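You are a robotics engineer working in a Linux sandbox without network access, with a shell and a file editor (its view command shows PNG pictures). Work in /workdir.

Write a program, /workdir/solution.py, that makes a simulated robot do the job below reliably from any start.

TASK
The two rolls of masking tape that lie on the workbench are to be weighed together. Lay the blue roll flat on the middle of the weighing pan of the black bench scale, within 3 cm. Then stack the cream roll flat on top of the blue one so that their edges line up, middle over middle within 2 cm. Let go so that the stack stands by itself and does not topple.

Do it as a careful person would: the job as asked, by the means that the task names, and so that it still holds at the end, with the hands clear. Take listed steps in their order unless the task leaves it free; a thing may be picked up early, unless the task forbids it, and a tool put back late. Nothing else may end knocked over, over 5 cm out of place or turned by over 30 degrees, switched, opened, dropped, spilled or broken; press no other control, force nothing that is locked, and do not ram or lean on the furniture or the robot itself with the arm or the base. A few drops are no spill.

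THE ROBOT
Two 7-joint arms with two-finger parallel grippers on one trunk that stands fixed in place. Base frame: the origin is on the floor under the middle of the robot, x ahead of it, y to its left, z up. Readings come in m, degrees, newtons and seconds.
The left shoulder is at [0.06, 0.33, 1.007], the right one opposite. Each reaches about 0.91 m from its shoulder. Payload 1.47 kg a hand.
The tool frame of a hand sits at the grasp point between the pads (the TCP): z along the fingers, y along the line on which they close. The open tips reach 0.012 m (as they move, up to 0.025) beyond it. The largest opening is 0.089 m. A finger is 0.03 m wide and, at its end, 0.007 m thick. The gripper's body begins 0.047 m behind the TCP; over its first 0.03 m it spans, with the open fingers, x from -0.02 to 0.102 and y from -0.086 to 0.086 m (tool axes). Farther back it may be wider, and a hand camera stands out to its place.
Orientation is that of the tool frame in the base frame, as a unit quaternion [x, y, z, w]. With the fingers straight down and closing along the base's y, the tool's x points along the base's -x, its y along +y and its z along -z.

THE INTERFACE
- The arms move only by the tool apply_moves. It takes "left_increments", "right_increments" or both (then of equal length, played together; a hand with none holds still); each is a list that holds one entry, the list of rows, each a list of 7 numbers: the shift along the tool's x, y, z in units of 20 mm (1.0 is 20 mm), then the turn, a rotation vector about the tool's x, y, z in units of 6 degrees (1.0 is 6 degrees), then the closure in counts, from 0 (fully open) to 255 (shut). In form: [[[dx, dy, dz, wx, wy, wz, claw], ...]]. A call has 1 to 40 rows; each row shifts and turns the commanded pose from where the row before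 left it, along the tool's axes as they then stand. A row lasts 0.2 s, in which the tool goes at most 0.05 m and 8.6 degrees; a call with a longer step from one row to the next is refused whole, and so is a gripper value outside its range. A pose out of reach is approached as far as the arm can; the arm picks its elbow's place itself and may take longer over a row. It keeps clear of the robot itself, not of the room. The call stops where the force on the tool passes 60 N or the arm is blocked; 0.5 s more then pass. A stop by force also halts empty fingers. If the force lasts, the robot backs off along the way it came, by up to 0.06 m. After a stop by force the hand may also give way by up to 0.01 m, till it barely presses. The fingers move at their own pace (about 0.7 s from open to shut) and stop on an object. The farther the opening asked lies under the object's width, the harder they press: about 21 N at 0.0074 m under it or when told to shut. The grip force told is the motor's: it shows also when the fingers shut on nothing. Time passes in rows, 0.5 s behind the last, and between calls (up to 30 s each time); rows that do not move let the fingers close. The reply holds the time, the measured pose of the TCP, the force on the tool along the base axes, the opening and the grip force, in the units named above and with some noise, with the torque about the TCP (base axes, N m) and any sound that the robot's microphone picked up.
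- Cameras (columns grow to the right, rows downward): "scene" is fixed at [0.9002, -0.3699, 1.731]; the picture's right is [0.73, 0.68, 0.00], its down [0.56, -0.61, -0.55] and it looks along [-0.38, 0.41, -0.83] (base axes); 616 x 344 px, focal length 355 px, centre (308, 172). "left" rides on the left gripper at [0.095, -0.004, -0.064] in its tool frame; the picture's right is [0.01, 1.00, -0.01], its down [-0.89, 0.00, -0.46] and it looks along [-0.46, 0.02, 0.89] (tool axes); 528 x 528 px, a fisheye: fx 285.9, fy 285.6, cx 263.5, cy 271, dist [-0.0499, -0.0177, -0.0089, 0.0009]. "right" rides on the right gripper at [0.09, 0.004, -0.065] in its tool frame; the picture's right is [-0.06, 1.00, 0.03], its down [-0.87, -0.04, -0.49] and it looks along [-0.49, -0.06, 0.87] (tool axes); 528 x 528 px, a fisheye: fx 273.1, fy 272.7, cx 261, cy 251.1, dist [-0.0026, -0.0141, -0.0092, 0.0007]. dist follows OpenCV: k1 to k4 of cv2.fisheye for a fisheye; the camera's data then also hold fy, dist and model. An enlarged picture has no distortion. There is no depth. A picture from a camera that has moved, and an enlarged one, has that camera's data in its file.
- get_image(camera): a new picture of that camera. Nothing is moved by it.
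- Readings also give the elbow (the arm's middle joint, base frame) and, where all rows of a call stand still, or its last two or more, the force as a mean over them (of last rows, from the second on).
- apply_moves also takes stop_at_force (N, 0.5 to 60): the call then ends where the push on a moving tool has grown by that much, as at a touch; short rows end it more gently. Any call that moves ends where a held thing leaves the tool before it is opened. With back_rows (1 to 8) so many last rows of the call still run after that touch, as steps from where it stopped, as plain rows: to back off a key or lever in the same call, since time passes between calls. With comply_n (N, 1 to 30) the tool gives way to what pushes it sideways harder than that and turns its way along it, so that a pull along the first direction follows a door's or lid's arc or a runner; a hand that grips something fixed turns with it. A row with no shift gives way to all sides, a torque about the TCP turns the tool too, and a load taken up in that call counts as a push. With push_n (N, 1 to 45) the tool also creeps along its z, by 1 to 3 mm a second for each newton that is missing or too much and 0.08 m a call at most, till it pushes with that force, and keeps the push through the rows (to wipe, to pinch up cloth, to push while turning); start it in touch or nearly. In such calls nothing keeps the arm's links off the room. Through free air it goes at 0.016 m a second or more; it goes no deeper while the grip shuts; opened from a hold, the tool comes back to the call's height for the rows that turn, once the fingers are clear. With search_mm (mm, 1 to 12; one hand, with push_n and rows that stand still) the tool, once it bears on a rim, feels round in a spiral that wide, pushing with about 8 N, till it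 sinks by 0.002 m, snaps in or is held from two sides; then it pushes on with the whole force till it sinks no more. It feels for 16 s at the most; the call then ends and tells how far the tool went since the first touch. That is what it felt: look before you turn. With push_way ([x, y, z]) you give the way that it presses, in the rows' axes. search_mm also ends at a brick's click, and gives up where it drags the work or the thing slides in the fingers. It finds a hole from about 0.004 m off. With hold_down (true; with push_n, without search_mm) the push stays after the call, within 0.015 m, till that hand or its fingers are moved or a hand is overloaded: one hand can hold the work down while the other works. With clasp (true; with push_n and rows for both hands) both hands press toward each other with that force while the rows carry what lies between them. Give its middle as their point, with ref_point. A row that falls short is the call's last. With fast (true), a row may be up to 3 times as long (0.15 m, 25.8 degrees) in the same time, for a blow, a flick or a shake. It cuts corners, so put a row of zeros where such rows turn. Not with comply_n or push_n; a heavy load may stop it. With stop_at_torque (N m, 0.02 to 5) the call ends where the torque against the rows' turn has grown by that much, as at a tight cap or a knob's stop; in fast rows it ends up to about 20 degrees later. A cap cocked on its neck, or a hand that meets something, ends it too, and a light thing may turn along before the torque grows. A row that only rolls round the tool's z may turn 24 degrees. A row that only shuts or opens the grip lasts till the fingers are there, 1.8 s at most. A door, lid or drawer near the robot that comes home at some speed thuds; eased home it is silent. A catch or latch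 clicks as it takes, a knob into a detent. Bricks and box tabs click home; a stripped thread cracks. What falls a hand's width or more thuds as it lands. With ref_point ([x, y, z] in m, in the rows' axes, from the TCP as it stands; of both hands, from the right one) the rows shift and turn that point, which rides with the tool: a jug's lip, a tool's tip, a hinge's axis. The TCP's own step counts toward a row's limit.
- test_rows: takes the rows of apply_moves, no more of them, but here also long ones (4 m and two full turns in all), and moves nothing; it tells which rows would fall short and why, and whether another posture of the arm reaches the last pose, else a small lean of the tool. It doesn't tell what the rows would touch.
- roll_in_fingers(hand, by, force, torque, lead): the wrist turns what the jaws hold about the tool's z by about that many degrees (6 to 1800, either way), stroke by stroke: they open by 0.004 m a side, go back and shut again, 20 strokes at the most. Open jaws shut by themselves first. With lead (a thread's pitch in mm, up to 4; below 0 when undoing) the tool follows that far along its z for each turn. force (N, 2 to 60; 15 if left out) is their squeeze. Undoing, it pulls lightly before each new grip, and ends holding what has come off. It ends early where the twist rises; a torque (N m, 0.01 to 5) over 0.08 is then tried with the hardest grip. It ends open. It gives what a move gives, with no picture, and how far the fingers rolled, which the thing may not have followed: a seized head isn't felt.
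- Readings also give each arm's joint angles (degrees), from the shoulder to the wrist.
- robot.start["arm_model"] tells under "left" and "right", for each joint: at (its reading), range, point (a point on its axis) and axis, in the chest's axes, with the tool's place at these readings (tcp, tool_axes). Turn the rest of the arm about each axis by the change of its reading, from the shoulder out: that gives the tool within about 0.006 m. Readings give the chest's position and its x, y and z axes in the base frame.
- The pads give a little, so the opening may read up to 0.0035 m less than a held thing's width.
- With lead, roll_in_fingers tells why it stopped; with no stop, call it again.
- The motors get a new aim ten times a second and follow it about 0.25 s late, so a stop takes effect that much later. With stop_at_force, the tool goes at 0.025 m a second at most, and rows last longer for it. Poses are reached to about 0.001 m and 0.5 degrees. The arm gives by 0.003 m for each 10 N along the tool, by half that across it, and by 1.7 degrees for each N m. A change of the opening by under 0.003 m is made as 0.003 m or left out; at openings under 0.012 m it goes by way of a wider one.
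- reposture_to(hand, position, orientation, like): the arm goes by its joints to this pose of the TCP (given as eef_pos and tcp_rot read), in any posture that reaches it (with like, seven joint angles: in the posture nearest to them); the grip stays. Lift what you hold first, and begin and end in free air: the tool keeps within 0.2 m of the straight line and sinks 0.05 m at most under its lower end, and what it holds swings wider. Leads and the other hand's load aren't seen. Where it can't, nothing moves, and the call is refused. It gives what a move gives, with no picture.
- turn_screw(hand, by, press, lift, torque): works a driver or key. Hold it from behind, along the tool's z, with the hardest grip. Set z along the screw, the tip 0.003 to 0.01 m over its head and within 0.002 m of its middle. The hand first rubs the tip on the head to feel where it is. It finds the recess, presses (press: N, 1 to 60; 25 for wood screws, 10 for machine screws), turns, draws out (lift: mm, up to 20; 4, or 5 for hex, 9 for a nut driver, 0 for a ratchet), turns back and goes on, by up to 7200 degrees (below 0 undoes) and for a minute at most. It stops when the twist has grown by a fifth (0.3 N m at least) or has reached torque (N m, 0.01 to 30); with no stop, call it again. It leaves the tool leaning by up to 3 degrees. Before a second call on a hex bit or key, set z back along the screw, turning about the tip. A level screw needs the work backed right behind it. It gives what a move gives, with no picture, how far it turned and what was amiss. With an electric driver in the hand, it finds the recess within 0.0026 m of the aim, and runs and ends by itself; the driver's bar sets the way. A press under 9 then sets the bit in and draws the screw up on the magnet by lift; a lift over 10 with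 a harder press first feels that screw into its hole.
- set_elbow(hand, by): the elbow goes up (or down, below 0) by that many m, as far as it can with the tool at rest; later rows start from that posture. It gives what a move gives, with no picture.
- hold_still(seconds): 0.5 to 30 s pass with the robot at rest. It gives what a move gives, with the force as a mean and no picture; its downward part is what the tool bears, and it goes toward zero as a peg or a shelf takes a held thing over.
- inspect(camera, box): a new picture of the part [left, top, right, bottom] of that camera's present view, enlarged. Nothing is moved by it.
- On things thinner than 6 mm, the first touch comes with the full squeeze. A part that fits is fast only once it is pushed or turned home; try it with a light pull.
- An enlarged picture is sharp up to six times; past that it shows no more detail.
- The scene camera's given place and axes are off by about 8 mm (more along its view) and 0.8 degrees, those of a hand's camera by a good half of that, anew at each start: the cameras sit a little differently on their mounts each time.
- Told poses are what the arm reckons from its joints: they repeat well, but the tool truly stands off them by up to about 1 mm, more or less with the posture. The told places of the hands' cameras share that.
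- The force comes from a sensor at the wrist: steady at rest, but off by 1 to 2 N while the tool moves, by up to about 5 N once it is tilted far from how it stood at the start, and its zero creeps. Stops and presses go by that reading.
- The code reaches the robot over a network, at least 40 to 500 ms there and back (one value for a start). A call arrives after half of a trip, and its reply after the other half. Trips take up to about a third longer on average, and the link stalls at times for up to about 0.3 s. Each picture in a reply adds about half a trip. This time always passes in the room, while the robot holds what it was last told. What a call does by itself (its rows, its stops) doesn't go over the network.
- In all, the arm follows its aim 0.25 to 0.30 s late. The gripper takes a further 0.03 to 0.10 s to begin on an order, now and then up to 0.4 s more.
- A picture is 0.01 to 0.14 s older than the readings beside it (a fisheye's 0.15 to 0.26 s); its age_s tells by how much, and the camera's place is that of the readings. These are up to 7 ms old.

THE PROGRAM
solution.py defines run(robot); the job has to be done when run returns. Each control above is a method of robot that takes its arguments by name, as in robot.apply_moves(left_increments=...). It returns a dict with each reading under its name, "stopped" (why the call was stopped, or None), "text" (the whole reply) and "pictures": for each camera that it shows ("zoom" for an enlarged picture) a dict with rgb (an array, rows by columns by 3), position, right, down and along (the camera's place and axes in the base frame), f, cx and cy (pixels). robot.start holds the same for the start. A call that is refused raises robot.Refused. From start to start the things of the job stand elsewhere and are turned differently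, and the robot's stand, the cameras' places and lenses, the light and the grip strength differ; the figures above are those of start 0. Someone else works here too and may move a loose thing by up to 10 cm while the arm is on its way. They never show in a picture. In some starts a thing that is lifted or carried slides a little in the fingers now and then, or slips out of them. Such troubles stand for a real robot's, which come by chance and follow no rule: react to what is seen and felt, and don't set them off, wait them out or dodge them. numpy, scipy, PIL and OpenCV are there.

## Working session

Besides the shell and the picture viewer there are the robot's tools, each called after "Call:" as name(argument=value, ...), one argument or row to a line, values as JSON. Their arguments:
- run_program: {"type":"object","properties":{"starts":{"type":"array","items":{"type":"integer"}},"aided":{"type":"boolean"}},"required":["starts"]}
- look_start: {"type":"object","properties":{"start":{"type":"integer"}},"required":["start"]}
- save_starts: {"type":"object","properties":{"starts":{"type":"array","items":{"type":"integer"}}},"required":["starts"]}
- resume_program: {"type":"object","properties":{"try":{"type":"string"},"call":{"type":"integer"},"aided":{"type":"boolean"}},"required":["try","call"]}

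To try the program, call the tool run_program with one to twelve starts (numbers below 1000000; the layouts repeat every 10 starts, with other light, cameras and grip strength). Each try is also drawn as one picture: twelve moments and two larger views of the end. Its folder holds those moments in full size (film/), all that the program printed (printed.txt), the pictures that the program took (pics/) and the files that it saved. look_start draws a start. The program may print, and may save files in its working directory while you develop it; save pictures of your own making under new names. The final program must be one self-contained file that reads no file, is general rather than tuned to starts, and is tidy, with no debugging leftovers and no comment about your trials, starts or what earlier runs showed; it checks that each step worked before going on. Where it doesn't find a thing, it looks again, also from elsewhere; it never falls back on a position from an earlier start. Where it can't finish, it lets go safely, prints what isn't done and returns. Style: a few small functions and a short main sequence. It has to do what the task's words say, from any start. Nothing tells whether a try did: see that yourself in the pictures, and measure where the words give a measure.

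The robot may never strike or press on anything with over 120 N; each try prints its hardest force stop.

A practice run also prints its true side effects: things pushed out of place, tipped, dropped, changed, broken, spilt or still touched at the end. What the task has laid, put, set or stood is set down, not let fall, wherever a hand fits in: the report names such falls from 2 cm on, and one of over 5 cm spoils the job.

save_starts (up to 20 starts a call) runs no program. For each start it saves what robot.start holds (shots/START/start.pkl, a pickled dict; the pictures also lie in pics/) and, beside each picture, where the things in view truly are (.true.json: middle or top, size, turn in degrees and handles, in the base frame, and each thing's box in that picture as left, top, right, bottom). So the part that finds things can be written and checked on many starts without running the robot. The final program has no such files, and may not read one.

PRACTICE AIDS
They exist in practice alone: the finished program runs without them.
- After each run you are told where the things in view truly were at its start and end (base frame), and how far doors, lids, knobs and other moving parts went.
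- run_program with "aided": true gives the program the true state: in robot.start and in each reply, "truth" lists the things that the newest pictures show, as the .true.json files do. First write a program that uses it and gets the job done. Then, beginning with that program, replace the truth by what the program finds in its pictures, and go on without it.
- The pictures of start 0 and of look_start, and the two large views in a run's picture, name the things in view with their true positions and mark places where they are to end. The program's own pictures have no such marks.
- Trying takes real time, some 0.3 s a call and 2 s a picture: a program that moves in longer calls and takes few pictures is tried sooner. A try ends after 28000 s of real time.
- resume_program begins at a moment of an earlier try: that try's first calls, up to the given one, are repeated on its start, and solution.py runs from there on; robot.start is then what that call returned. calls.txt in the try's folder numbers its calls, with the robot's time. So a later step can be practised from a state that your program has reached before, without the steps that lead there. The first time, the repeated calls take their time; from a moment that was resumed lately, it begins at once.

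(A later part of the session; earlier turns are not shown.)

Call:
run_program(
  starts=[0],
  aided=true,
)

```text
start 0: the program ran to its end; ended at 39 s after 46 calls; force stops 0; side effects: none; picture: runs/002_start0/film.png
truly, at the start (base frame, m): masking tape middle [0.605, 0.072, 0.941], turned 4.0 degrees; bench scale pan top [0.663, 0.248, 0.947], turned -89.0 degrees; masking tape middle [0.687, -0.177, 0.941], turned -134.0 degrees; bench scale tare button middle [0.554, 0.188, 0.948], slid to -0.0 (shut 0.0, open 0.002); bench scale middle [0.644, 0.248, 0.938], turned -89.0 degrees; lid middle [0.628, 0.491, 1.185], turned -62.0 degrees; deionised water bottle middle [0.628, 0.491, 1.06], turned -62.0 degrees
truly, at the end (base frame, m): masking tape middle [0.664, 0.245, 0.96], turned 4.0 degrees; bench scale pan top [0.663, 0.248, 0.947], turned -89.0 degrees; masking tape middle [0.687, -0.177, 0.941], turned -134.0 degrees; bench scale middle [0.644, 0.248, 0.938], turned -89.0 degrees; bench scale tare button middle [0.554, 0.188, 0.948], slid to -0.0 (shut 0.0, open 0.002); green bottle cap middle [0.886, 0.355, 1.099], turned 29.0 degrees; machine oil bottle middle [0.886, 0.355, 1.017], turned 29.0 degrees; deionised water bottle middle [0.628, 0.491, 1.06], turned -62.0 degrees; lid middle [0.628, 0.491, 1.185], turned -62.0 degrees; yellow spout middle [0.97, 0.113, 0.934], turned -122.0 degrees; motor oil bottle middle [0.829, 0.506, 1.052], turned -128.0 degrees; lid middle [0.829, 0.506, 1.167], turned -128.0 degrees; metal bottle cap middle [1.011, 0.209, 0.936], turned -87.0 degrees; jointing paste tube middle [0.97, -0.005, 0.942], turned -105.0 degrees; yellow oil can middle [1.046, 0.102, 0.96],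 turned 21.0 degrees; black can grip middle [1.021, 0.368, 0.934], turned -83.0 degrees
truly, parts that move: bench scale tare button slides from 0 (shut) to 2 (open) mm: -0 at the start, -0 to -0 on the way, -0 at the end
 0, 'foot_top_z': [0.928, 1.193]}, {'name': 'lid', 'centre': [0.628, 0.491, 1.185], 'size': [0.036, 0.036, 0.024], 'yaw': -62.0, 'tilt': 0, 'foot_top_z': [1.173, 1.197]}, {'name': 'yellow spout', 'centre': [0.97, 0.113, 0.934], 'size': [0.011, 0.012, 0.085], 'yaw': -122.0, 'tilt': 92, 'foot_top_z': [0.927, 0.941]}, {'name': 'motor oil bottle', 'centre': [0.829, 0.506, 1.052], 'size': [0.117, 0.057, 0.248], 'yaw': -128.0, 'tilt': 0, 'foot_top_z': [0.928, 1.176]}, {'name': 'lid', 'centre': [0.829, 0.506, 1.167], 'size': [0.039, 0.039, 0.024], 'yaw': -128.0, 'tilt': 0, 'foot_top_z': [1.155, 1.179]}, {'name': 'metal bottle cap', 'centre': [1.011, 0.209, 0.936], 'size': [0.031, 0.031, 0.017], 'yaw': -87.0, 'tilt': 180, 'foot_top_z': [0.928, 0.945]}, {'name': 'jointing paste tube', 'centre': [0.97, -0.005, 0.942], 'size': [0.039, 0.06, 0.17], 'yaw': -105.0, 'tilt': 85, 'foot_top_z': [0.915, 0.97]}, {'name': 'yellow oil can', 'centre': [1.046, 0.102, 0.96], 'size': [0.063, 0.063, 0.08], 'yaw': 21.0, 'tilt': 91, 'foot_top_z': [0.927, 0.993]}, {'name': 'black can grip', 'centre': [1.021, 0.368, 0.934], 'size': [0.033, 0.013, 0.093], 'yaw': -83.0, 'tilt': 90, 'foot_top_z': [0.928, 0.941]}]
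left go [0.6627 0.1971 1.0771] -> [0.6626 0.1975 1.0776] None [-0.1, 0.0, 0.0] 0.0888 0.1 [25.7, 35.0, -24.9, 52.5, 14.0, 94.9, -173.8] 31.5 []
left go [0.6626 0.1975 1.0776] -> [0.6626 0.1975 1.0776] None [-0.3, 0.0, 0.0] 0.0715 0.0 [25.7, 35.0, -24.9, 52.5, 14.0, 94.9, -173.8] 32.6 []
left go [0.6626 0.1975 1.0776] -> [0.6626 0.1975 1.0776] None [-0.2, -0.1, -0.1] 0.0536 0.1 [25.7, 35.0, -24.9, 52.5, 14.0, 94.9, -173.8] 33.8 []
left go [0.6626 0.1975 1.0776] -> [0.6626 0.1975 1.0776] None [-0.1, -0.1, 0.2] 0.0368 0.0 [25.7, 35.0, -24.9, 52.5, 14.0, 94.9, -173.8] 34.9 []
left go [0.6626 0.1975 1.0776] -> [0.6626 0.1975 1.0776] None [-0.3, 0.1, 0.0] 0.0196 0.1 [25.7, 35.0, -24.9, 52.5, 14.0, 94.9, -173.8] 36.0 []
left go [0.6626 0.1975 1.0776] -> [0.6626 0.1975 1.0776] None [-0.3, -0.1, 0.0] 0.0092 0.0 [25.7, 35.0, -24.9, 52.5, 14.0, 94.9, -173.8] 37.1 []
left go [0.6626 0.1975 1.0776] -> [0.6626 0.1975 1.0776] None [-0.3, -0.1, -0.1] 0.0 15.7 [25.7, 35.0, -24.9, 52.5, 14.0, 94.9, -173.8] 38.2 []
1.62 times; it has an f, cx and cy of its own {'position': array([0.5683, 0.1932, 1.1437]), 'right': array([-0.0117,  0.9999,  0.0114]), 'down': array([0.8867, 0.0051, 0.4624]), 'along': array([ 0.4623,  0.0155, -0.8866]), 'f': 464.2, 'cx': 262.5, 'cy': 280.9, 'age_s': 0.2} (528, 528, 3)
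```

```bash
cd /workdir; cut -c1-700 runs/002_start0/printed.txt | grep -v '^right_\|^chest'; ls runs/002_start0 runs/002_start0/pics
```

```text
[{'name': 'masking tape', 'centre': [0.605, 0.072, 0.941], 'size': [0.119, 0.119, 0.026], 'yaw': 4.0, 'tilt': 0, 'foot_top_z': [0.928, 0.954]}, {'name': 'bench scale pan', 'top': [0.663, 0.248, 0.947], 'size': [0.155, 0.148], 'yaw': -89.0}, {'name': 'masking tape', 'centre': [0.687, -0.177, 0.941], 'size': [0.119, 0.119, 0.026], 'yaw': -134.0, 'tilt': 0, 'foot_top_z': [0.928, 0.954]}, {'name': 'bench scale tare button', 'centre': [0.554, 0.188, 0.948], 'handles': [[0.554, 0.188, 0.95]], 'moves': 'slides', 'axis': [0.0, 0.0, -1.0], 'now': -0.0, 'shut_open': [0.0, 0.002]}, {'name': 'bench scale', 'centre': [0.644, 0.248, 0.938], 'size': [0.18, 0.233, 0.019], 'yaw': -89.0, 'tilt': 0, 'foot_top_
left -170 {'stopped': None, 'text': "left hand would fall short: row 4, 5, 6 (row 4: the arm would meet the robot's body; short by 0.013 m and 22.0 degrees; another posture of the arm reaches the last pose)", 'left hand would fall short': "row 4, 5, 6 (row 4: the arm would meet the robot's body; short by 0.013 m and 22.0 degrees; another posture of the arm reaches the last pose)", 'truth': [{'name': 'masking tape', 'centre': [0.605, 0.072, 0.941], 'size': [0.119, 0.119, 0.026], 'yaw': 4.0, 'tilt': 0, 'foot_top_z': [0.928, 0.954]}, {'name': 'bench scale pan', 'top': [0.663, 0.248, 0.947], 'size': [0.155, 0.148], 'yaw': -89.0}, {'name': 'masking tape', 'centre': [0.687, -0.177, 0.941], 'size':
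left -120 {'stopped': None, 'text': "left hand would fall short: row 4, 5 (row 4: the arm would meet the robot's body; short by 0.008 m and 10.0 degrees; another posture of the arm reaches the last pose)", 'left hand would fall short': "row 4, 5 (row 4: the arm would meet the robot's body; short by 0.008 m and 10.0 degrees; another posture of the arm reaches the last pose)", 'truth': [{'name': 'masking tape', 'centre': [0.605, 0.072, 0.941], 'size': [0.119, 0.119, 0.026], 'yaw': 4.0, 'tilt': 0, 'foot_top_z': [0.928, 0.954]}, {'name': 'bench scale pan', 'top': [0.663, 0.248, 0.947], 'size': [0.155, 0.148], 'yaw': -89.0}, {'name': 'masking tape', 'centre': [0.687, -0.177, 0.941], 'size': [0.11
left -90 {'stopped': None, 'text': 'left hand would fall short: row 4 (row 4: joint 7 at its end (1 is at the shoulder); short by 0.009 m and 8.0 degrees; another posture of the arm reaches the last pose)', 'left hand would fall short': 'row 4 (row 4: joint 7 at its end (1 is at the shoulder); short by 0.009 m and 8.0 degrees; another posture of the arm reaches the last pose)', 'truth': [{'name': 'masking tape', 'centre': [0.605, 0.072, 0.941], 'size': [0.119, 0.119, 0.026], 'yaw': 4.0, 'tilt': 0, 'foot_top_z': [0.928, 0.954]}, {'name': 'bench scale pan', 'top': [0.663, 0.248, 0.947], 'size': [0.155, 0.148], 'yaw': -89.0}, {'name': 'masking tape', 'centre': [0.687, -0.177, 0.941], 'size': [0
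left -45 {'stopped': None, 'text': 'every row is in reach', 'every row is in reach': '', 'truth': [{'name': 'masking tape', 'centre': [0.605, 0.072, 0.941], 'size': [0.119, 0.119, 0.026], 'yaw': 4.0, 'tilt': 0, 'foot_top_z': [0.928, 0.954]}, {'name': 'bench scale pan', 'top': [0.663, 0.248, 0.947], 'size': [0.155, 0.148], 'yaw': -89.0}, {'name': 'masking tape', 'centre': [0.687, -0.177, 0.941], 'size': [0.119, 0.119, 0.026], 'yaw': -134.0, 'tilt': 0, 'foot_top_z': [0.928, 0.954]}, {'name': 'bench scale tare button', 'centre': [0.554, 0.188, 0.948], 'handles': [[0.554, 0.188, 0.95]], 'moves': 'slides', 'axis': [0.0, 0.0, -1.0], 'now': -0.0, 'shut_open': [0.0, 0.002]}, {'name': 'bench scale', 
left 45 {'stopped': None, 'text': 'every row is in reach', 'every row is in reach': '', 'truth': [{'name': 'masking tape', 'centre': [0.605, 0.072, 0.941], 'size': [0.119, 0.119, 0.026], 'yaw': 4.0, 'tilt': 0, 'foot_top_z': [0.928, 0.954]}, {'name': 'bench scale pan', 'top': [0.663, 0.248, 0.947], 'size': [0.155, 0.148], 'yaw': -89.0}, {'name': 'masking tape', 'centre': [0.687, -0.177, 0.941], 'size': [0.119, 0.119, 0.026], 'yaw': -134.0, 'tilt': 0, 'foot_top_z': [0.928, 0.954]}, {'name': 'bench scale tare button', 'centre': [0.554, 0.188, 0.948], 'handles': [[0.554, 0.188, 0.95]], 'moves': 'slides', 'axis': [0.0, 0.0, -1.0], 'now': -0.0, 'shut_open': [0.0, 0.002]}, {'name': 'bench scale', '
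left 90 {'stopped': None, 'text': 'every row is in reach', 'every row is in reach': '', 'truth': [{'name': 'masking tape', 'centre': [0.605, 0.072, 0.941], 'size': [0.119, 0.119, 0.026], 'yaw': 4.0, 'tilt': 0, 'foot_top_z': [0.928, 0.954]}, {'name': 'bench scale pan', 'top': [0.663, 0.248, 0.947], 'size': [0.155, 0.148], 'yaw': -89.0}, {'name': 'masking tape', 'centre': [0.687, -0.177, 0.941], 'size': [0.119, 0.119, 0.026], 'yaw': -134.0, 'tilt': 0, 'foot_top_z': [0.928, 0.954]}, {'name': 'bench scale tare button', 'centre': [0.554, 0.188, 0.948], 'handles': [[0.554, 0.188, 0.95]], 'moves': 'slides', 'axis': [0.0, 0.0, -1.0], 'now': -0.0, 'shut_open': [0.0, 0.002]}, {'name': 'bench scale', '
left 120 {'stopped': None, 'text': 'every row is in reach', 'every row is in reach': '', 'truth': [{'name': 'masking tape', 'centre': [0.605, 0.072, 0.941], 'size': [0.119, 0.119, 0.026], 'yaw': 4.0, 'tilt': 0, 'foot_top_z': [0.928, 0.954]}, {'name': 'bench scale pan', 'top': [0.663, 0.248, 0.947], 'size': [0.155, 0.148], 'yaw': -89.0}, {'name': 'masking tape', 'centre': [0.687, -0.177, 0.941], 'size': [0.119, 0.119, 0.026], 'yaw': -134.0, 'tilt': 0, 'foot_top_z': [0.928, 0.954]}, {'name': 'bench scale tare button', 'centre': [0.554, 0.188, 0.948], 'handles': [[0.554, 0.188, 0.95]], 'moves': 'slides', 'axis': [0.0, 0.0, -1.0], 'now': -0.0, 'shut_open': [0.0, 0.002]}, {'name': 'bench scale', 
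left 170 {'stopped': None, 'text': 'every row is in reach', 'every row is in reach': '', 'truth': [{'name': 'masking tape', 'centre': [0.605, 0.072, 0.941], 'size': [0.119, 0.119, 0.026], 'yaw': 4.0, 'tilt': 0, 'foot_top_z': [0.928, 0.954]}, {'name': 'bench scale pan', 'top': [0.663, 0.248, 0.947], 'size': [0.155, 0.148], 'yaw': -89.0}, {'name': 'masking tape', 'centre': [0.687, -0.177, 0.941], 'size': [0.119, 0.119, 0.026], 'yaw': -134.0, 'tilt': 0, 'foot_top_z': [0.928, 0.954]}, {'name': 'bench scale tare button', 'centre': [0.554, 0.188, 0.948], 'handles': [[0.554, 0.188, 0.95]], 'moves': 'slides', 'axis': [0.0, 0.0, -1.0], 'now': -0.0, 'shut_open': [0.0, 0.002]}, {'name': 'bench scale', 
right -170 {'stopped': None, 'text': 'every row is in reach', 'every row is in reach': '', 'truth': [{'name': 'masking tape', 'centre': [0.605, 0.072, 0.941], 'size': [0.119, 0.119, 0.026], 'yaw': 4.0, 'tilt': 0, 'foot_top_z': [0.928, 0.954]}, {'name': 'bench scale pan', 'top': [0.663, 0.248, 0.947], 'size': [0.155, 0.148], 'yaw': -89.0}, {'name': 'masking tape', 'centre': [0.687, -0.177, 0.941], 'size': [0.119, 0.119, 0.026], 'yaw': -134.0, 'tilt': 0, 'foot_top_z': [0.928, 0.954]}, {'name': 'bench scale tare button', 'centre': [0.554, 0.188, 0.948], 'handles': [[0.554, 0.188, 0.95]], 'moves': 'slides', 'axis': [0.0, 0.0, -1.0], 'now': -0.0, 'shut_open': [0.0, 0.002]}, {'name': 'bench scale'
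right -120 {'stopped': None, 'text': 'every row is in reach', 'every row is in reach': '', 'truth': [{'name': 'masking tape', 'centre': [0.605, 0.072, 0.941], 'size': [0.119, 0.119, 0.026], 'yaw': 4.0, 'tilt': 0, 'foot_top_z': [0.928, 0.954]}, {'name': 'bench scale pan', 'top': [0.663, 0.248, 0.947], 'size': [0.155, 0.148], 'yaw': -89.0}, {'name': 'masking tape', 'centre': [0.687, -0.177, 0.941], 'size': [0.119, 0.119, 0.026], 'yaw': -134.0, 'tilt': 0, 'foot_top_z': [0.928, 0.954]}, {'name': 'bench scale tare button', 'centre': [0.554, 0.188, 0.948], 'handles': [[0.554, 0.188, 0.95]], 'moves': 'slides', 'axis': [0.0, 0.0, -1.0], 'now': -0.0, 'shut_open': [0.0, 0.002]}, {'name': 'bench scale'
right -90 {'stopped': None, 'text': 'every row is in reach', 'every row is in reach': '', 'truth': [{'name': 'masking tape', 'centre': [0.605, 0.072, 0.941], 'size': [0.119, 0.119, 0.026], 'yaw': 4.0, 'tilt': 0, 'foot_top_z': [0.928, 0.954]}, {'name': 'bench scale pan', 'top': [0.663, 0.248, 0.947], 'size': [0.155, 0.148], 'yaw': -89.0}, {'name': 'masking tape', 'centre': [0.687, -0.177, 0.941], 'size': [0.119, 0.119, 0.026], 'yaw': -134.0, 'tilt': 0, 'foot_top_z': [0.928, 0.954]}, {'name': 'bench scale tare button', 'centre': [0.554, 0.188, 0.948], 'handles': [[0.554, 0.188, 0.95]], 'moves': 'slides', 'axis': [0.0, 0.0, -1.0], 'now': -0.0, 'shut_open': [0.0, 0.002]}, {'name': 'bench scale',
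right -45 {'stopped': None, 'text': 'every row is in reach', 'every row is in reach': '', 'truth': [{'name': 'masking tape', 'centre': [0.605, 0.072, 0.941], 'size': [0.119, 0.119, 0.026], 'yaw': 4.0, 'tilt': 0, 'foot_top_z': [0.928, 0.954]}, {'name': 'bench scale pan', 'top': [0.663, 0.248, 0.947], 'size': [0.155, 0.148], 'yaw': -89.0}, {'name': 'masking tape', 'centre': [0.687, -0.177, 0.941], 'size': [0.119, 0.119, 0.026], 'yaw': -134.0, 'tilt': 0, 'foot_top_z': [0.928, 0.954]}, {'name': 'bench scale tare button', 'centre': [0.554, 0.188, 0.948], 'handles': [[0.554, 0.188, 0.95]], 'moves': 'slides', 'axis': [0.0, 0.0, -1.0], 'now': -0.0, 'shut_open': [0.0, 0.002]}, {'name': 'bench scale',
right 45 {'stopped': None, 'text': 'every row is in reach', 'every row is in reach': '', 'truth': [{'name': 'masking tape', 'centre': [0.605, 0.072, 0.941], 'size': [0.119, 0.119, 0.026], 'yaw': 4.0, 'tilt': 0, 'foot_top_z': [0.928, 0.954]}, {'name': 'bench scale pan', 'top': [0.663, 0.248, 0.947], 'size': [0.155, 0.148], 'yaw': -89.0}, {'name': 'masking tape', 'centre': [0.687, -0.177, 0.941], 'size': [0.119, 0.119, 0.026], 'yaw': -134.0, 'tilt': 0, 'foot_top_z': [0.928, 0.954]}, {'name': 'bench scale tare button', 'centre': [0.554, 0.188, 0.948], 'handles': [[0.554, 0.188, 0.95]], 'moves': 'slides', 'axis': [0.0, 0.0, -1.0], 'now': -0.0, 'shut_open': [0.0, 0.002]}, {'name': 'bench scale', 
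right 90 {'stopped': None, 'text': 'right hand would fall short: row 4 (row 4: joint 1, 7 at its end (1 is at the shoulder); short by 0.021 m and 18.0 degrees; another posture of the arm reaches the last pose)', 'right hand would fall short': 'row 4 (row 4: joint 1, 7 at its end (1 is at the shoulder); short by 0.021 m and 18.0 degrees; another posture of the arm reaches the last pose)', 'truth': [{'name': 'masking tape', 'centre': [0.605, 0.072, 0.941], 'size': [0.119, 0.119, 0.026], 'yaw': 4.0, 'tilt': 0, 'foot_top_z': [0.928, 0.954]}, {'name': 'bench scale pan', 'top': [0.663, 0.248, 0.947], 'size': [0.155, 0.148], 'yaw': -89.0}, {'name': 'masking tape', 'centre': [0.687, -0.177, 0.941], 
right 120 {'stopped': None, 'text': 'right hand would fall short: row 4, 5 (row 4: joint 1, 7 at its end (1 is at the shoulder); short by 0.016 m and 19.0 degrees; another posture of the arm reaches the last pose)', 'right hand would fall short': 'row 4, 5 (row 4: joint 1, 7 at its end (1 is at the shoulder); short by 0.016 m and 19.0 degrees; another posture of the arm reaches the last pose)', 'truth': [{'name': 'masking tape', 'centre': [0.605, 0.072, 0.941], 'size': [0.119, 0.119, 0.026], 'yaw': 4.0, 'tilt': 0, 'foot_top_z': [0.928, 0.954]}, {'name': 'bench scale pan', 'top': [0.663, 0.248, 0.947], 'size': [0.155, 0.148], 'yaw': -89.0}, {'name': 'masking tape', 'centre': [0.687, -0.177, 0
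right 170 {'stopped': None, 'text': "right hand would fall short: row 3, 4, 5, 6 (row 3: the arm would meet the robot's body; short by 0.002 m and 4.0 degrees; another posture of the arm reaches the last pose)", 'right hand would fall short': "row 3, 4, 5, 6 (row 3: the arm would meet the robot's body; short by 0.002 m and 4.0 degrees; another posture of the arm reaches the last pose)", 'truth': [{'name': 'masking tape', 'centre': [0.605, 0.072, 0.941], 'size': [0.119, 0.119, 0.026], 'yaw': 4.0, 'tilt': 0, 'foot_top_z': [0.928, 0.954]}, {'name': 'bench scale pan', 'top': [0.663, 0.248, 0.947], 'size': [0.155, 0.148], 'yaw': -89.0}, {'name': 'masking tape', 'centre': [0.687, -0.177, 0.941], '
{'stopped': None, 'text': 'left hand would fall short: row 4, 5, 6 (row 4: the arm is stretched; short by 0.057 m and 0.0 degrees; no clear posture reaches the last pose from here)', 'left hand would fall short': 'row 4, 5, 6 (row 4: the arm is stretched; short by 0.057 m and 0.0 degrees; no clear posture reaches the last pose from here)', 'truth': [{'name': 'masking tape', 'centre': [0.605, 0.072, 0.941], 'size': [0.119, 0.119, 0.026], 'yaw': 4.0, 'tilt': 0, 'foot_top_z': [0.928, 0.954]}, {'name': 'bench scale pan', 'top': [0.663, 0.248, 0.947], 'size': [0.155, 0.148], 'yaw': -89.0}, {'name': 'masking tape', 'centre': [0.687, -0.177, 0.941], 'size': [0.119, 0.119, 0.026], 'yaw': -134.0, 'ti
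left go [0.5   0.15  1.228] -> [0.4995 0.1508 1.2279] None [0.3, 0.0, 0.1] 0.0888 0.1 [61.2, 13.8, -51.3, 60.4, 11.5, 110.4, -165.2] 5.8 []
time: 5.8
left_eef_pos: [0.4995, 0.1508, 1.2279]
left_tcp_rot: [0.0, 1.0, -0.001, 0.0]
left_contact_force: [0.3, 0.0, 0.1]
left_wrist_torque: [0.0, 0.04, 0.0]
left_width: 0.0888
left_finger_force: 0.1
left_joint angles: [61.2, 13.8, -51.3, 60.4, 11.5, 110.4, -165.2]
left_elbow: [0.1451, 0.2602, 1.2841]
left joints allow a turn about the tool's z of: [10.0, -360.0]
left go [0.605 0.022 1.054] -> [0.6055 0.023  1.0536] None [0.3, -0.3, 0.7] 0.0541 0.0 [51.6, 39.7, -42.7, 54.4, 25.7, 93.8, -161.9] 8.2 []
taken ['stopped', 'text', 'taken', 'truth', 'pictures']
left go [0.605 0.022 0.994] -> [0.6052 0.0204 0.9938] None [0.1, -0.1, 0.2] 0.0541 0.2 [57.3, 39.0, -45.2, 67.6, 26.7, 83.3, -164.0] 10.3 []
left go [0.605 0.022 0.933] -> [0.6049 0.0214 0.9503] stopped in row 13 (left hand): the force on the tool changed by as much as was asked; the commanded pose now lies on the row's line, as far along as the tool got [-0.1, 0.3, 1.4] 0.0541 0.2 [58.4, 39.2, -43.7, 74.5, 26.7, 76.4, -164.8] 13.7 []
time: 13.7
left_eef_pos: [0.6049, 0.0214, 0.9503]
left_tcp_rot: [0.0, 1.0, 0.0, 0.0]
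left_contact_force: [-0.1, 0.3, 1.4]
left_wrist_torque: [-0.02, -0.01, 0.01]
left_width: 0.0541
left_finger_force: 0.2
left_joint angles: [58.4, 39.2, -43.7, 74.5, 26.7, 76.4, -164.8]
left_elbow: [0.203, 0.1659, 1.2101]
left joints allow a turn about the tool's z of: [10.0, -350.0]
stopped in row 13 (left hand): the force on the tool changed by as much as was asked; the commanded pose now lies on the row's line, as far along as the tool got
time: 14.9
left_eef_pos: [0.605, 0.0215, 0.9503]
left_tcp_rot: [0.0, 1.0, 0.0, 0.0]
left_contact_force: [-0.2, 0.3, 0.7]
left_mean force: [-0.19, 0.05, 0.87]
left_wrist_torque: [-0.06, -0.01, 0.01]
left_width: 0.0541
left_finger_force: 0.0
left_joint angles: [58.4, 39.2, -43.7, 74.5, 26.7, 76.4, -164.8]
left_elbow: [0.203, 0.1659, 1.2101]
left go [0.605  0.0215 0.9583] -> [0.6047 0.0217 0.9581] None [0.3, -0.1, 0.1] 0.0541 0.0 [58.1, 38.9, -43.6, 73.7, 26.4, 77.4, -164.6] 15.8 []
left go [0.6047 0.0217 0.9581] -> [0.6047 0.0217 0.9585] None [0.0, -0.2, 0.1] 0.0368 0.0 [58.1, 38.9, -43.6, 73.5, 26.4, 77.5, -164.6] 16.9 []
left go [0.6047 0.0217 0.9585] -> [0.6049 0.022  0.9587] None [0.3, 0.8, 0.1] 0.026 0.3 [58.1, 38.9, -43.6, 73.5, 26.3, 77.5, -164.5] 18.1 []
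left go [0.6049 0.022  0.9587] -> [0.6049 0.0219 0.9588] None [0.6, 0.7, 0.1] 0.0212 20.9 [58.0, 38.9, -43.6, 73.5, 26.3, 77.6, -164.6] 19.3 []
time: 19.3
left_eef_pos: [0.6049, 0.0219, 0.9588]
left_tcp_rot: [0.0, 1.0, 0.0, 0.0]
left_contact_force: [0.6, 0.7, 0.1]
left_mean force: [0.43, 0.71, 0.37]
left_wrist_torque: [0.01, 0.01, -0.01]
left_width: 0.0212
left_finger_force: 20.9
left_joint angles: [58.0, 38.9, -43.6, 73.5, 26.3, 77.6, -164.6]
left_elbow: [0.2041, 0.1681, 1.211]
left joints allow a turn about the tool's z of: [10.0, -350.0]
left go [0.6049 0.0219 0.9988] -> [0.6054 0.0225 0.9988] None [0.3, 0.3, -0.5] 0.0212 21.0 [55.8, 38.1, -42.9, 67.2, 25.1, 83.6, -163.3] 20.7 []
time: 21.8
left_eef_pos: [0.6053, 0.022, 0.9985]
left_tcp_rot: [0.0, 1.0, -0.001, 0.0]
left_contact_force: [0.0, 0.1, -0.5]
left_mean force: [0.07, -0.15, -0.67]
left_wrist_torque: [-0.05, 0.01, 0.01]
left_width: 0.0212
left_finger_force: 21.1
left_joint angles: [55.8, 38.1, -42.9, 67.2, 25.1, 83.5, -163.3]
left_elbow: [0.2082, 0.1752, 1.2142]
left go [0.663  0.198  0.9988] -> [0.6637 0.1979 0.9995] None [0.0, 0.1, -0.8] 0.0212 21.1 [30.8, 32.1, -27.4, 71.0, 14.4, 80.1, -175.4] 24.1 []
[{'name': 'masking tape', 'centre': [0.664, 0.245, 0.982], 'size': [0.119, 0.119, 0.026], 'yaw': 4.0, 'tilt': 0, 'foot_top_z': [0.968, 0.995]}, {'name': 'bench scale pan', 'top': [0.663, 0.248, 0.947], 'size': [0.155, 0.148], 'yaw': -89.0}, {'name': 'masking tape', 'centre': [0.687, -0.177, 0.941], 'size': [0.119, 0.119, 0.026], 'yaw': -134.0, 'tilt': 0, 'foot_top_z': [0.928, 0.954]}, {'name': 'bench scale', 'centre': [0.644, 0.248, 0.938], 'size': [0.18, 0.233, 0.019], 'yaw': -89.0, 'tilt': 0, 'foot_top_z': [0.928, 0.947]}, {'name': 'bench scale tare button', 'centre': [0.554, 0.188, 0.948], 'handles': [[0.554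, 0.188, 0.95]], 'moves': 'slides', 'axis': [0.0, 0.0, -1.0], 'now': -0.0, 'shut_o
left go [0.6637 0.1979 0.9695] -> [0.6625 0.1971 0.9778] stopped in row 10 (left hand): the force on the tool changed by as much as was asked; the commanded pose now lies on the row's line, as far along as the tool got [0.3, -0.2, 0.0] 0.0212 20.5 [31.2, 31.9, -26.9, 74.8, 14.2, 76.5, -175.5] 27.3 []
time: 27.3
left_eef_pos: [0.6625, 0.1971, 0.9778]
left_tcp_rot: [0.0, 1.0, 0.0, 0.0]
left_contact_force: [0.3, -0.2, 0.0]
left_wrist_torque: [-0.01, 0.0, 0.01]
left_width: 0.0212
left_finger_force: 20.5
left_joint angles: [31.2, 31.9, -26.9, 74.8, 14.2, 76.5, -175.5]
left_elbow: [0.239, 0.2499, 1.2311]
left joints allow a turn about the tool's z of: [0.0, -360.0]
stopped in row 10 (left hand): the force on the tool changed by as much as was asked; the commanded pose now lies on the row's line, as far along as the tool got
left go [0.6625 0.1971 0.9778] -> [0.6626 0.197  0.9778] None [0.1, -0.2, 0.1] 0.0536 0.1 [31.2, 31.9, -26.9, 74.8, 14.3, 76.5, -175.5] 28.6 []
left go [0.6626 0.197  1.0778] -> [0.6627 0.1971 1.0771] None [0.0, 0.0, -0.3] 0.0536 0.2 [25.8, 34.9, -24.9, 52.6, 14.0, 94.8, -173.8] 29.9 []
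[{'name': 'masking tape', 'centre': [0.664, 0.245, 0.96], 'size': [0.119, 0.119, 0.026], 'yaw': 4.0, 'tilt': 0, 'foot_top_z': [0.947, 0.974]}, {'name': 'bench scale pan', 'top': [0.663, 0.248, 0.947], 'size': [0.155, 0.148], 'yaw': -89.0}, {'name': 'masking tape', 'centre': [0.687, -0.177, 0.941], 'size': [0.119, 0.119, 0.026], 'yaw': -134.0, 'tilt': 0, 'foot_top_z': [0.928, 0.954]}, {'name': 'bench scale', 'centre': [0.644, 0.248, 0.938], 'size': [0.18, 0.233, 0.019], 'yaw': -89.0, 'tilt': 0, 'foot_top_z': [0.928, 0.947]}, {'name': 'bench scale tare button', 'centre': [0.554, 0.188, 0.948], 'handles': [[0.554, 0.188, 0.95]], 'moves': 'slides', 'axis': [0.0, 0.0, -1.0], 'now': -0.0, 'shut_op
left go [0.6627 0.1971 1.0771] -> [0.6626 0.1975 1.0776] None [-0.1, 0.0, 0.0] 0.0888 0.1 [25.7, 35.0, -24.9, 52.5, 14.0, 94.9, -173.8] 31.5 []
left go [0.6626 0.1975 1.0776] -> [0.6626 0.1975 1.0776] None [-0.3, 0.0, 0.0] 0.0715 0.0 [25.7, 35.0, -24.9, 52.5, 14.0, 94.9, -173.8] 32.6 []
left go [0.6626 0.1975 1.0776] -> [0.6626 0.1975 1.0776] None [-0.2, -0.1, -0.1] 0.0536 0.1 [25.7, 35.0, -24.9, 52.5, 14.0, 94.9, -173.8] 33.8 []
left go [0.6626 0.1975 1.0776] -> [0.6626 0.1975 1.0776] None [-0.1, -0.1, 0.2] 0.0368 0.0 [25.7, 35.0, -24.9, 52.5, 14.0, 94.9, -173.8] 34.9 []
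left go [0.6626 0.1975 1.0776] -> [0.6626 0.1975 1.0776] None [-0.3, 0.1, 0.0] 0.0196 0.1 [25.7, 35.0, -24.9, 52.5, 14.0, 94.9, -173.8] 36.0 []
left go [0.6626 0.1975 1.0776] -> [0.6626 0.1975 1.0776] None [-0.3, -0.1, 0.0] 0.0092 0.0 [25.7, 35.0, -24.9, 52.5, 14.0, 94.9, -173.8] 37.1 []
left go [0.6626 0.1975 1.0776] -> [0.6626 0.1975 1.0776] None [-0.3, -0.1, -0.1] 0.0 15.7 [25.7, 35.0, -24.9, 52.5, 14.0, 94.9, -173.8] 38.2 []
1.62 times; it has an f, cx and cy of its own {'position': array([0.5683, 0.1932, 1.1437]), 'right': array([-0.0117,  0.9999,  0.0114]), 'down': array([0.8867, 0.0051, 0.4624]), 'along': array([ 0.4623,  0.0155, -0.8866]), 'f': 464.2, 'cx': 262.5, 'cy': 280.9, 'age_s': 0.2} (528, 528, 3)
runs/002_start0:
calls.txt
film
film.png
pics
printed.txt
solution.py

runs/002_start0/pics:
000_left.json
000_left.png
000_right.json
000_right.png
000_scene.json
000_scene.png
020_left.json
020_left.png
022_left.json
022_left.png
032_left.json
032_left.png
035_left.json
035_left.png
037_left.json
037_left.png
043_left.json
043_left.png
052_zoom.json
052_zoom.png
```

View /workdir/runs/002_start0/film.png

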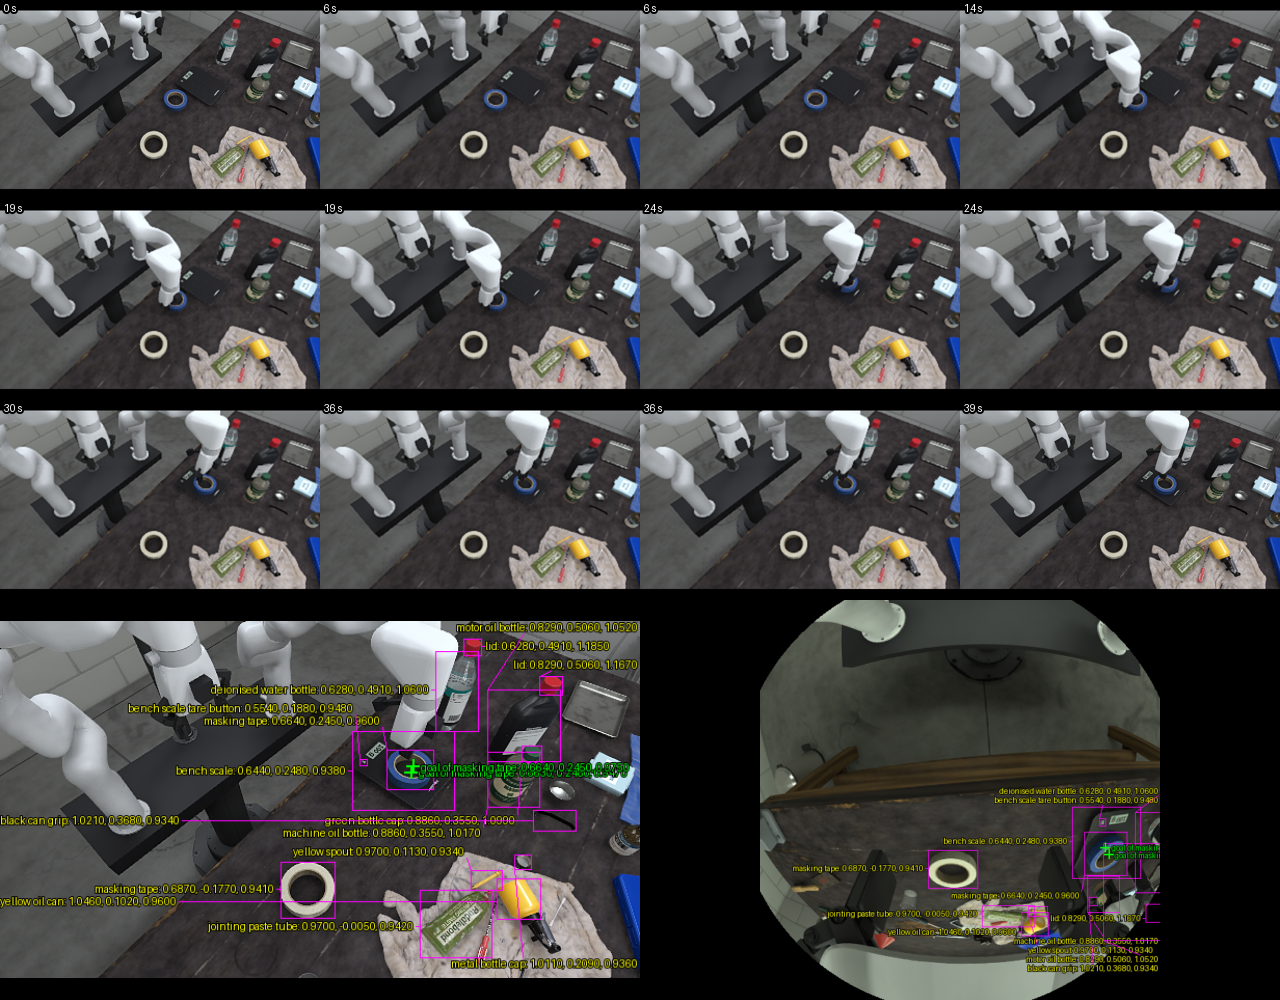

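```bash
cd /workdir; cat > mont.py <<'E'
import sys
from PIL import Image, ImageDraw
def mont(files,out,cols=3,size=None):
    ims=[Image.open(f).convert('RGB') for f in files]
    w=max(i.width for i in ims);h=max(i.height for i in ims)
    W=Image.new('RGB',(w*cols,h*((len(ims)+cols-1)//cols)))
    for k,(i,f) in enumerate(zip(ims,files)):
        ImageDraw.Draw(i).text((3,3),f[-34:],fill=(255,255,0))
        W.paste(i,((k%cols)*w,(k//cols)*h))
    if size: W=W.resize((size,W.height*size//W.width),Image.LANCZOS)
    W.save(out)
if __name__=='__main__': mont(sys.argv[3:],sys.argv[1],int(sys.argv[2]))
E
python3 mont.py pics/a.png 3 runs/002_start0/pics/0[2-4]*_left.png
```

```text
(no output)
```

View /workdir/pics/a.png

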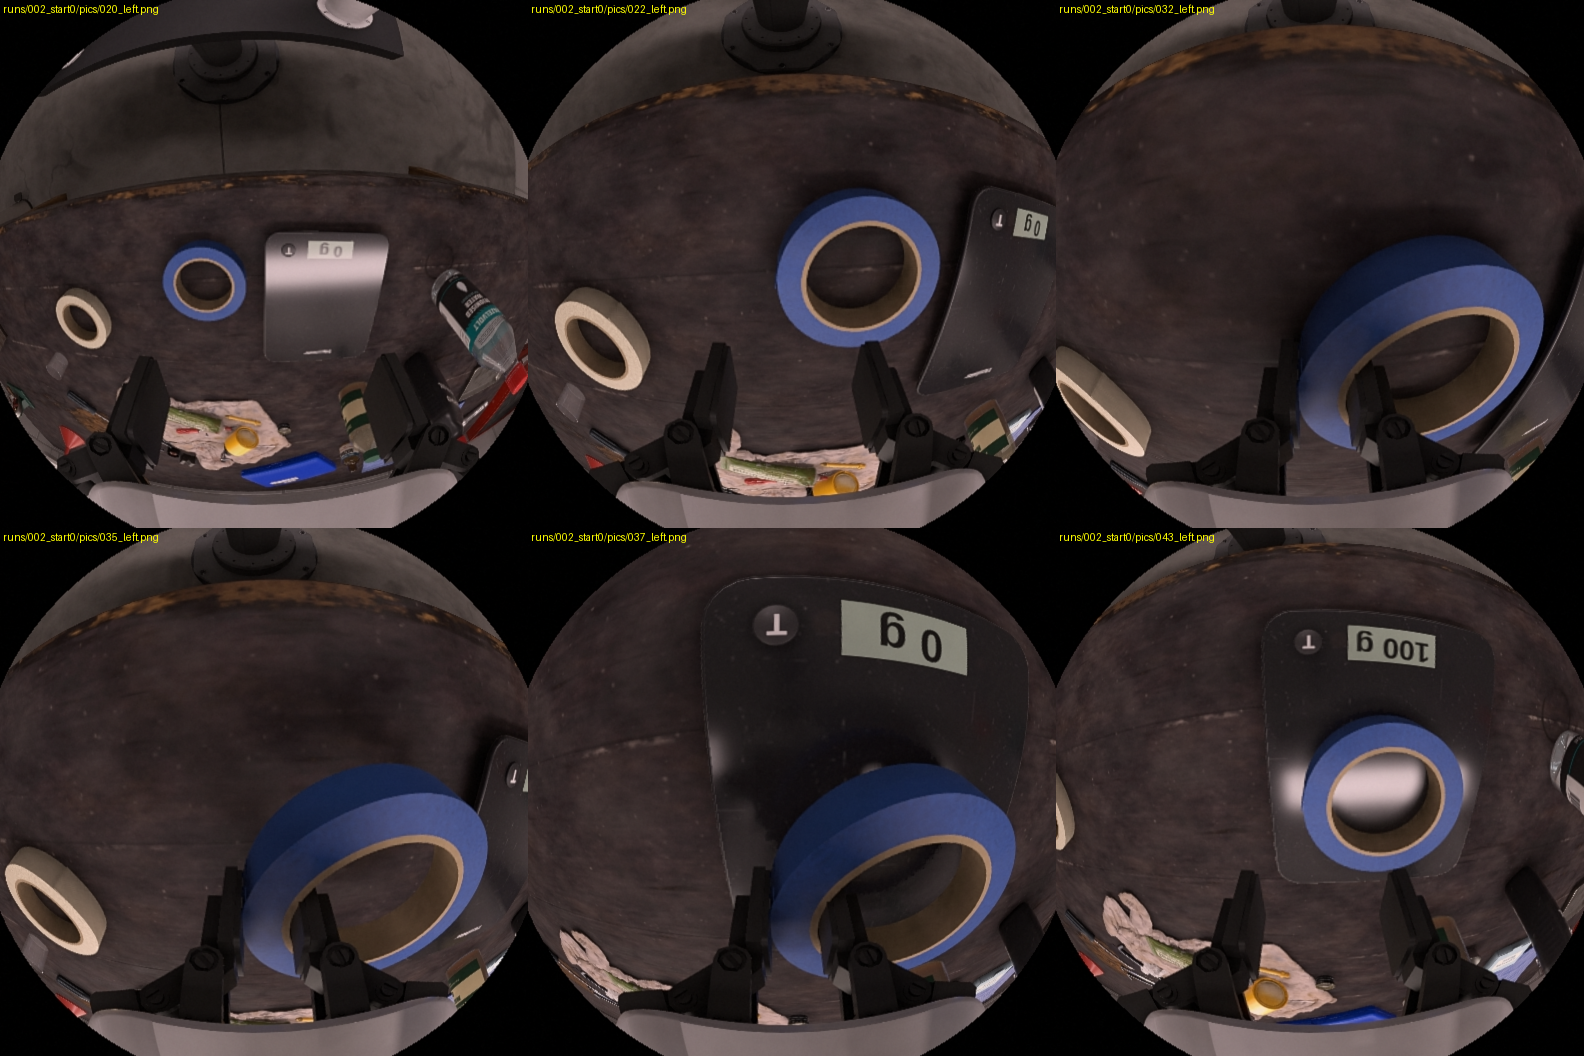

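```bash
cd /workdir; cat > solution.py <<'E'
import numpy as np, pickle
from scipy.spatial.transform import Rotation as Rot
DOWN = Rot.from_quat([0,1,0,0])
def facing(yaw): return Rot.from_euler('z',yaw,degrees=True)*DOWN
class Arm:
    def __init__(s,robot,name):
        s.robot,s.name,s.claw=robot,name,0
        s.sign=1 if name=='left' else -1
        s.sh=np.array([0.06,0.33*s.sign])
        s.note(robot.start)
    def note(s,r):
        s.pos=np.array(r[s.name+'_eef_pos']); s.rot=Rot.from_quat(r[s.name+'_tcp_rot']); s.w=r[s.name+'_width']
        return r
    def rows(s,q,Q,n):
        p,R=s.pos,s.rot
        q=np.array(q,float); w=(R.inv()*Q).as_rotvec()
        return [[*map(float,(R*Rot.from_rotvec(w*i/n)).inv().apply((q-p)/n)/0.02),*map(float,np.degrees(w)/n/6),s.claw] for i in range(n)]+[[0]*6+[s.claw]]
    def n(s,q,Q,step=0.035): return int(max(1,np.ceil(np.linalg.norm(q-s.pos)/step),np.ceil(np.degrees((s.rot.inv()*Q).magnitude())/7)))
    def go(s,q,Q=None,step=0.035,**k):
        Q=s.rot if Q is None else Q
        r=s.note(s.robot.apply_moves(**{s.name+'_increments':[s.rows(q,Q,min(39,s.n(q,Q,step)))]},**k))
        print(s.name,'go',np.round(q,3),'->',s.pos,r['stopped'],r[s.name+'_contact_force'],r[s.name+'_width'],r[s.name+'_finger_force'],r[s.name+'_joint angles'],r['time'], [l for l in r['text'].split('\n') if not l.startswith(('left_','right_','chest','time','left joints','right joints','stopped'))])
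        return r
def both(robot,goals):
    n=max(a.n(q,Q) for a,q,Q in goals)
    r=robot.apply_moves(**{a.name+'_increments':[a.rows(q,Q,n)] for a,q,Q in goals})
    for a,q,Q in goals:
        a.note(r); print(a.name,'both',np.round(q,3),a.pos,r['stopped'],r[a.name+'_joint angles'],r[a.name+'_elbow'])
def run(robot):
    log=[]; state={}
    def shot(cam,tag):
        r=robot.get_image(camera=cam)
        log.append(dict(tag=tag,cam=cam,pic=r['pictures'][cam],truth=r['truth'],arms={a.name:(a.pos,a.rot.as_quat(),a.w) for a in (L,R)}))
        for t in r['truth']:
            if t['name']=='bench scale pan': state['pan']=np.array(t['top'])
        state['rolls']=[t for t in r['truth'] if t['name']=='masking tape']
        print('  shot',tag,[(t['centre'],t['tilt'],t['yaw']) for t in state['rolls']],state.get('pan'))
    def near(p): return np.array(min(state['rolls'],key=lambda t:np.linalg.norm(np.array(t['centre'])-p))['centre'])
    L,R=Arm(robot,'left'),Arm(robot,'right')
    T=robot.start['truth']
    rolls=[t for t in T if t['name']=='masking tape']
    state['pan']=np.array([t for t in T if t['name']=='bench scale pan'][0]['top'])
    z0,z1=rolls[0]['foot_top_z']; h=z1-z0; rm=rolls[0]['size'][0]*0.41
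    try:
        both(robot,[(a,np.r_[a.pos[:2],1.28],facing(0)) for a in (L,R)])
        for x,y in ((0.40,0.13),(0.47,0.22),(0.34,0.25)):
            both(robot,[(a,np.r_[x,y*a.sign,1.28],facing(0)) for a in (L,R)])
            shot('left','survey'); shot('right','survey')
        park=lambda a:(a,np.r_[0.30,0.48*a.sign,1.28],facing(50*a.sign))
        both(robot,[park(a) for a in (L,R)])
        shot('scene','survey')
        def pose(a,c,side,rel):
            d=c[:2]-a.sh; Q=facing(np.degrees(np.arctan2(d[1],d[0]))+rel*a.sign)
            return np.r_[c[:2],0]+Q.apply([0,side*a.sign*rm,0]),Q
        def rel(a,c): return 80 if np.linalg.norm(c[:2]-a.sh)>0.62 else 25
        def carry(a,c,goal):
            for attempt in range(3):
                a.claw=100
                p,Q=pose(a,c,1,rel(a,c)); u=np.r_[(c[:2]-a.sh)/np.linalg.norm(c[:2]-a.sh),0]
                back=0.06 if np.linalg.norm(c[:2]-a.sh)>0.55 else 0
                a.go(p-back*u+[0,0,z0+0.17],Q); shot(a.name,'hover'); c=near(c)
                p,Q=pose(a,c,1,rel(a,c))
                a.go(p+[0,0,z0+0.075],Q); shot(a.name,'low')
                if np.linalg.norm(near(c)-c)>0.005: c=near(c); continue
                a.go(p+[0,0,z0+0.01],Q,step=0.004,stop_at_force=4)
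                a.go(a.pos+[0,0,0.006]); a.claw=255; a.go(a.pos); zg=a.pos[2]-z0
                a.go(a.pos+[0,0,0.045]); shot(a.name,'held')
                g=goal(); p,Q=pose(a,g,1,rel(a,g))
                d=(p-a.pos)*[1,1,0]; n=np.linalg.norm(d)
                if a.w>0.01:
                    a.go(a.pos+d*max(0,1-0.15/n),Q,step=0.025); shot(a.name,'held')
                if a.w>0.01:
                    a.go(np.r_[a.pos[:2],max(a.pos[2],g[2]+zg+0.02)])
                    g=goal(); p,Q=pose(a,g,1,rel(a,g))
                    a.go(p+[0,0,a.pos[2]],Q,step=0.025); shot(a.name,'held')
                if a.w<0.01:
                    a.go(a.pos+[0,0,0.05]); shot(a.name,'lost'); c=near(a.pos+a.rot.apply([0,-a.sign*rm,0.1])); continue
                a.go(p+[0,0,g[2]+zg-0.01],Q,step=0.003,stop_at_force=3)
                a.claw=100; a.go(a.pos); a.go(a.pos+[0,0,0.05])
                u=np.r_[(g[:2]-a.sh)/np.linalg.norm(g[:2]-a.sh),0]
                a.go(a.pos-0.05*u+[0,0,0.08]); shot(a.name,'placed')
                return near(g+[0,0,h/2])
        placed={}
        for k in (0,1):
            c=np.array(rolls[k]['centre'])
            goal=(lambda:state['pan']) if k==0 else (lambda:placed[0]+[0,0,h/2])
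            far=lambda a,p:np.linalg.norm(p[:2]-a.sh)
            a=min((L,R),key=lambda a:max(far(a,c),far(a,goal()))+(far(a,c)<0.28))
            if max(far(a,c),far(a,goal()))>0.69:
                other=np.array(rolls[1]['centre']) if k==0 else np.zeros(3)
                cands=[np.array([x,y,z0]) for x in np.arange(0.58,0.7,0.01) for y in np.arange(-0.15,state['pan'][1]-0.19,0.01)]
                spot=min((p for p in cands if np.linalg.norm(p-other)>0.15),key=lambda p:max(far(L,p),far(R,p)))
                c=carry(R,c,lambda:spot); both(robot,[park(R)]); a=L
            placed[k]=carry(a,c,goal); both(robot,[park(a)])
        shot('scene','end')
        for x,y in ((0.40,0.13),(0.47,0.22)):
            both(robot,[(a,np.r_[x,y*a.sign,1.28],facing(0)) for a in (L,R)])
            shot('left','end'); shot('right','end')
    finally:
        pickle.dump(log,open('log.pkl','wb'))
E
```

```text
(no output)
```

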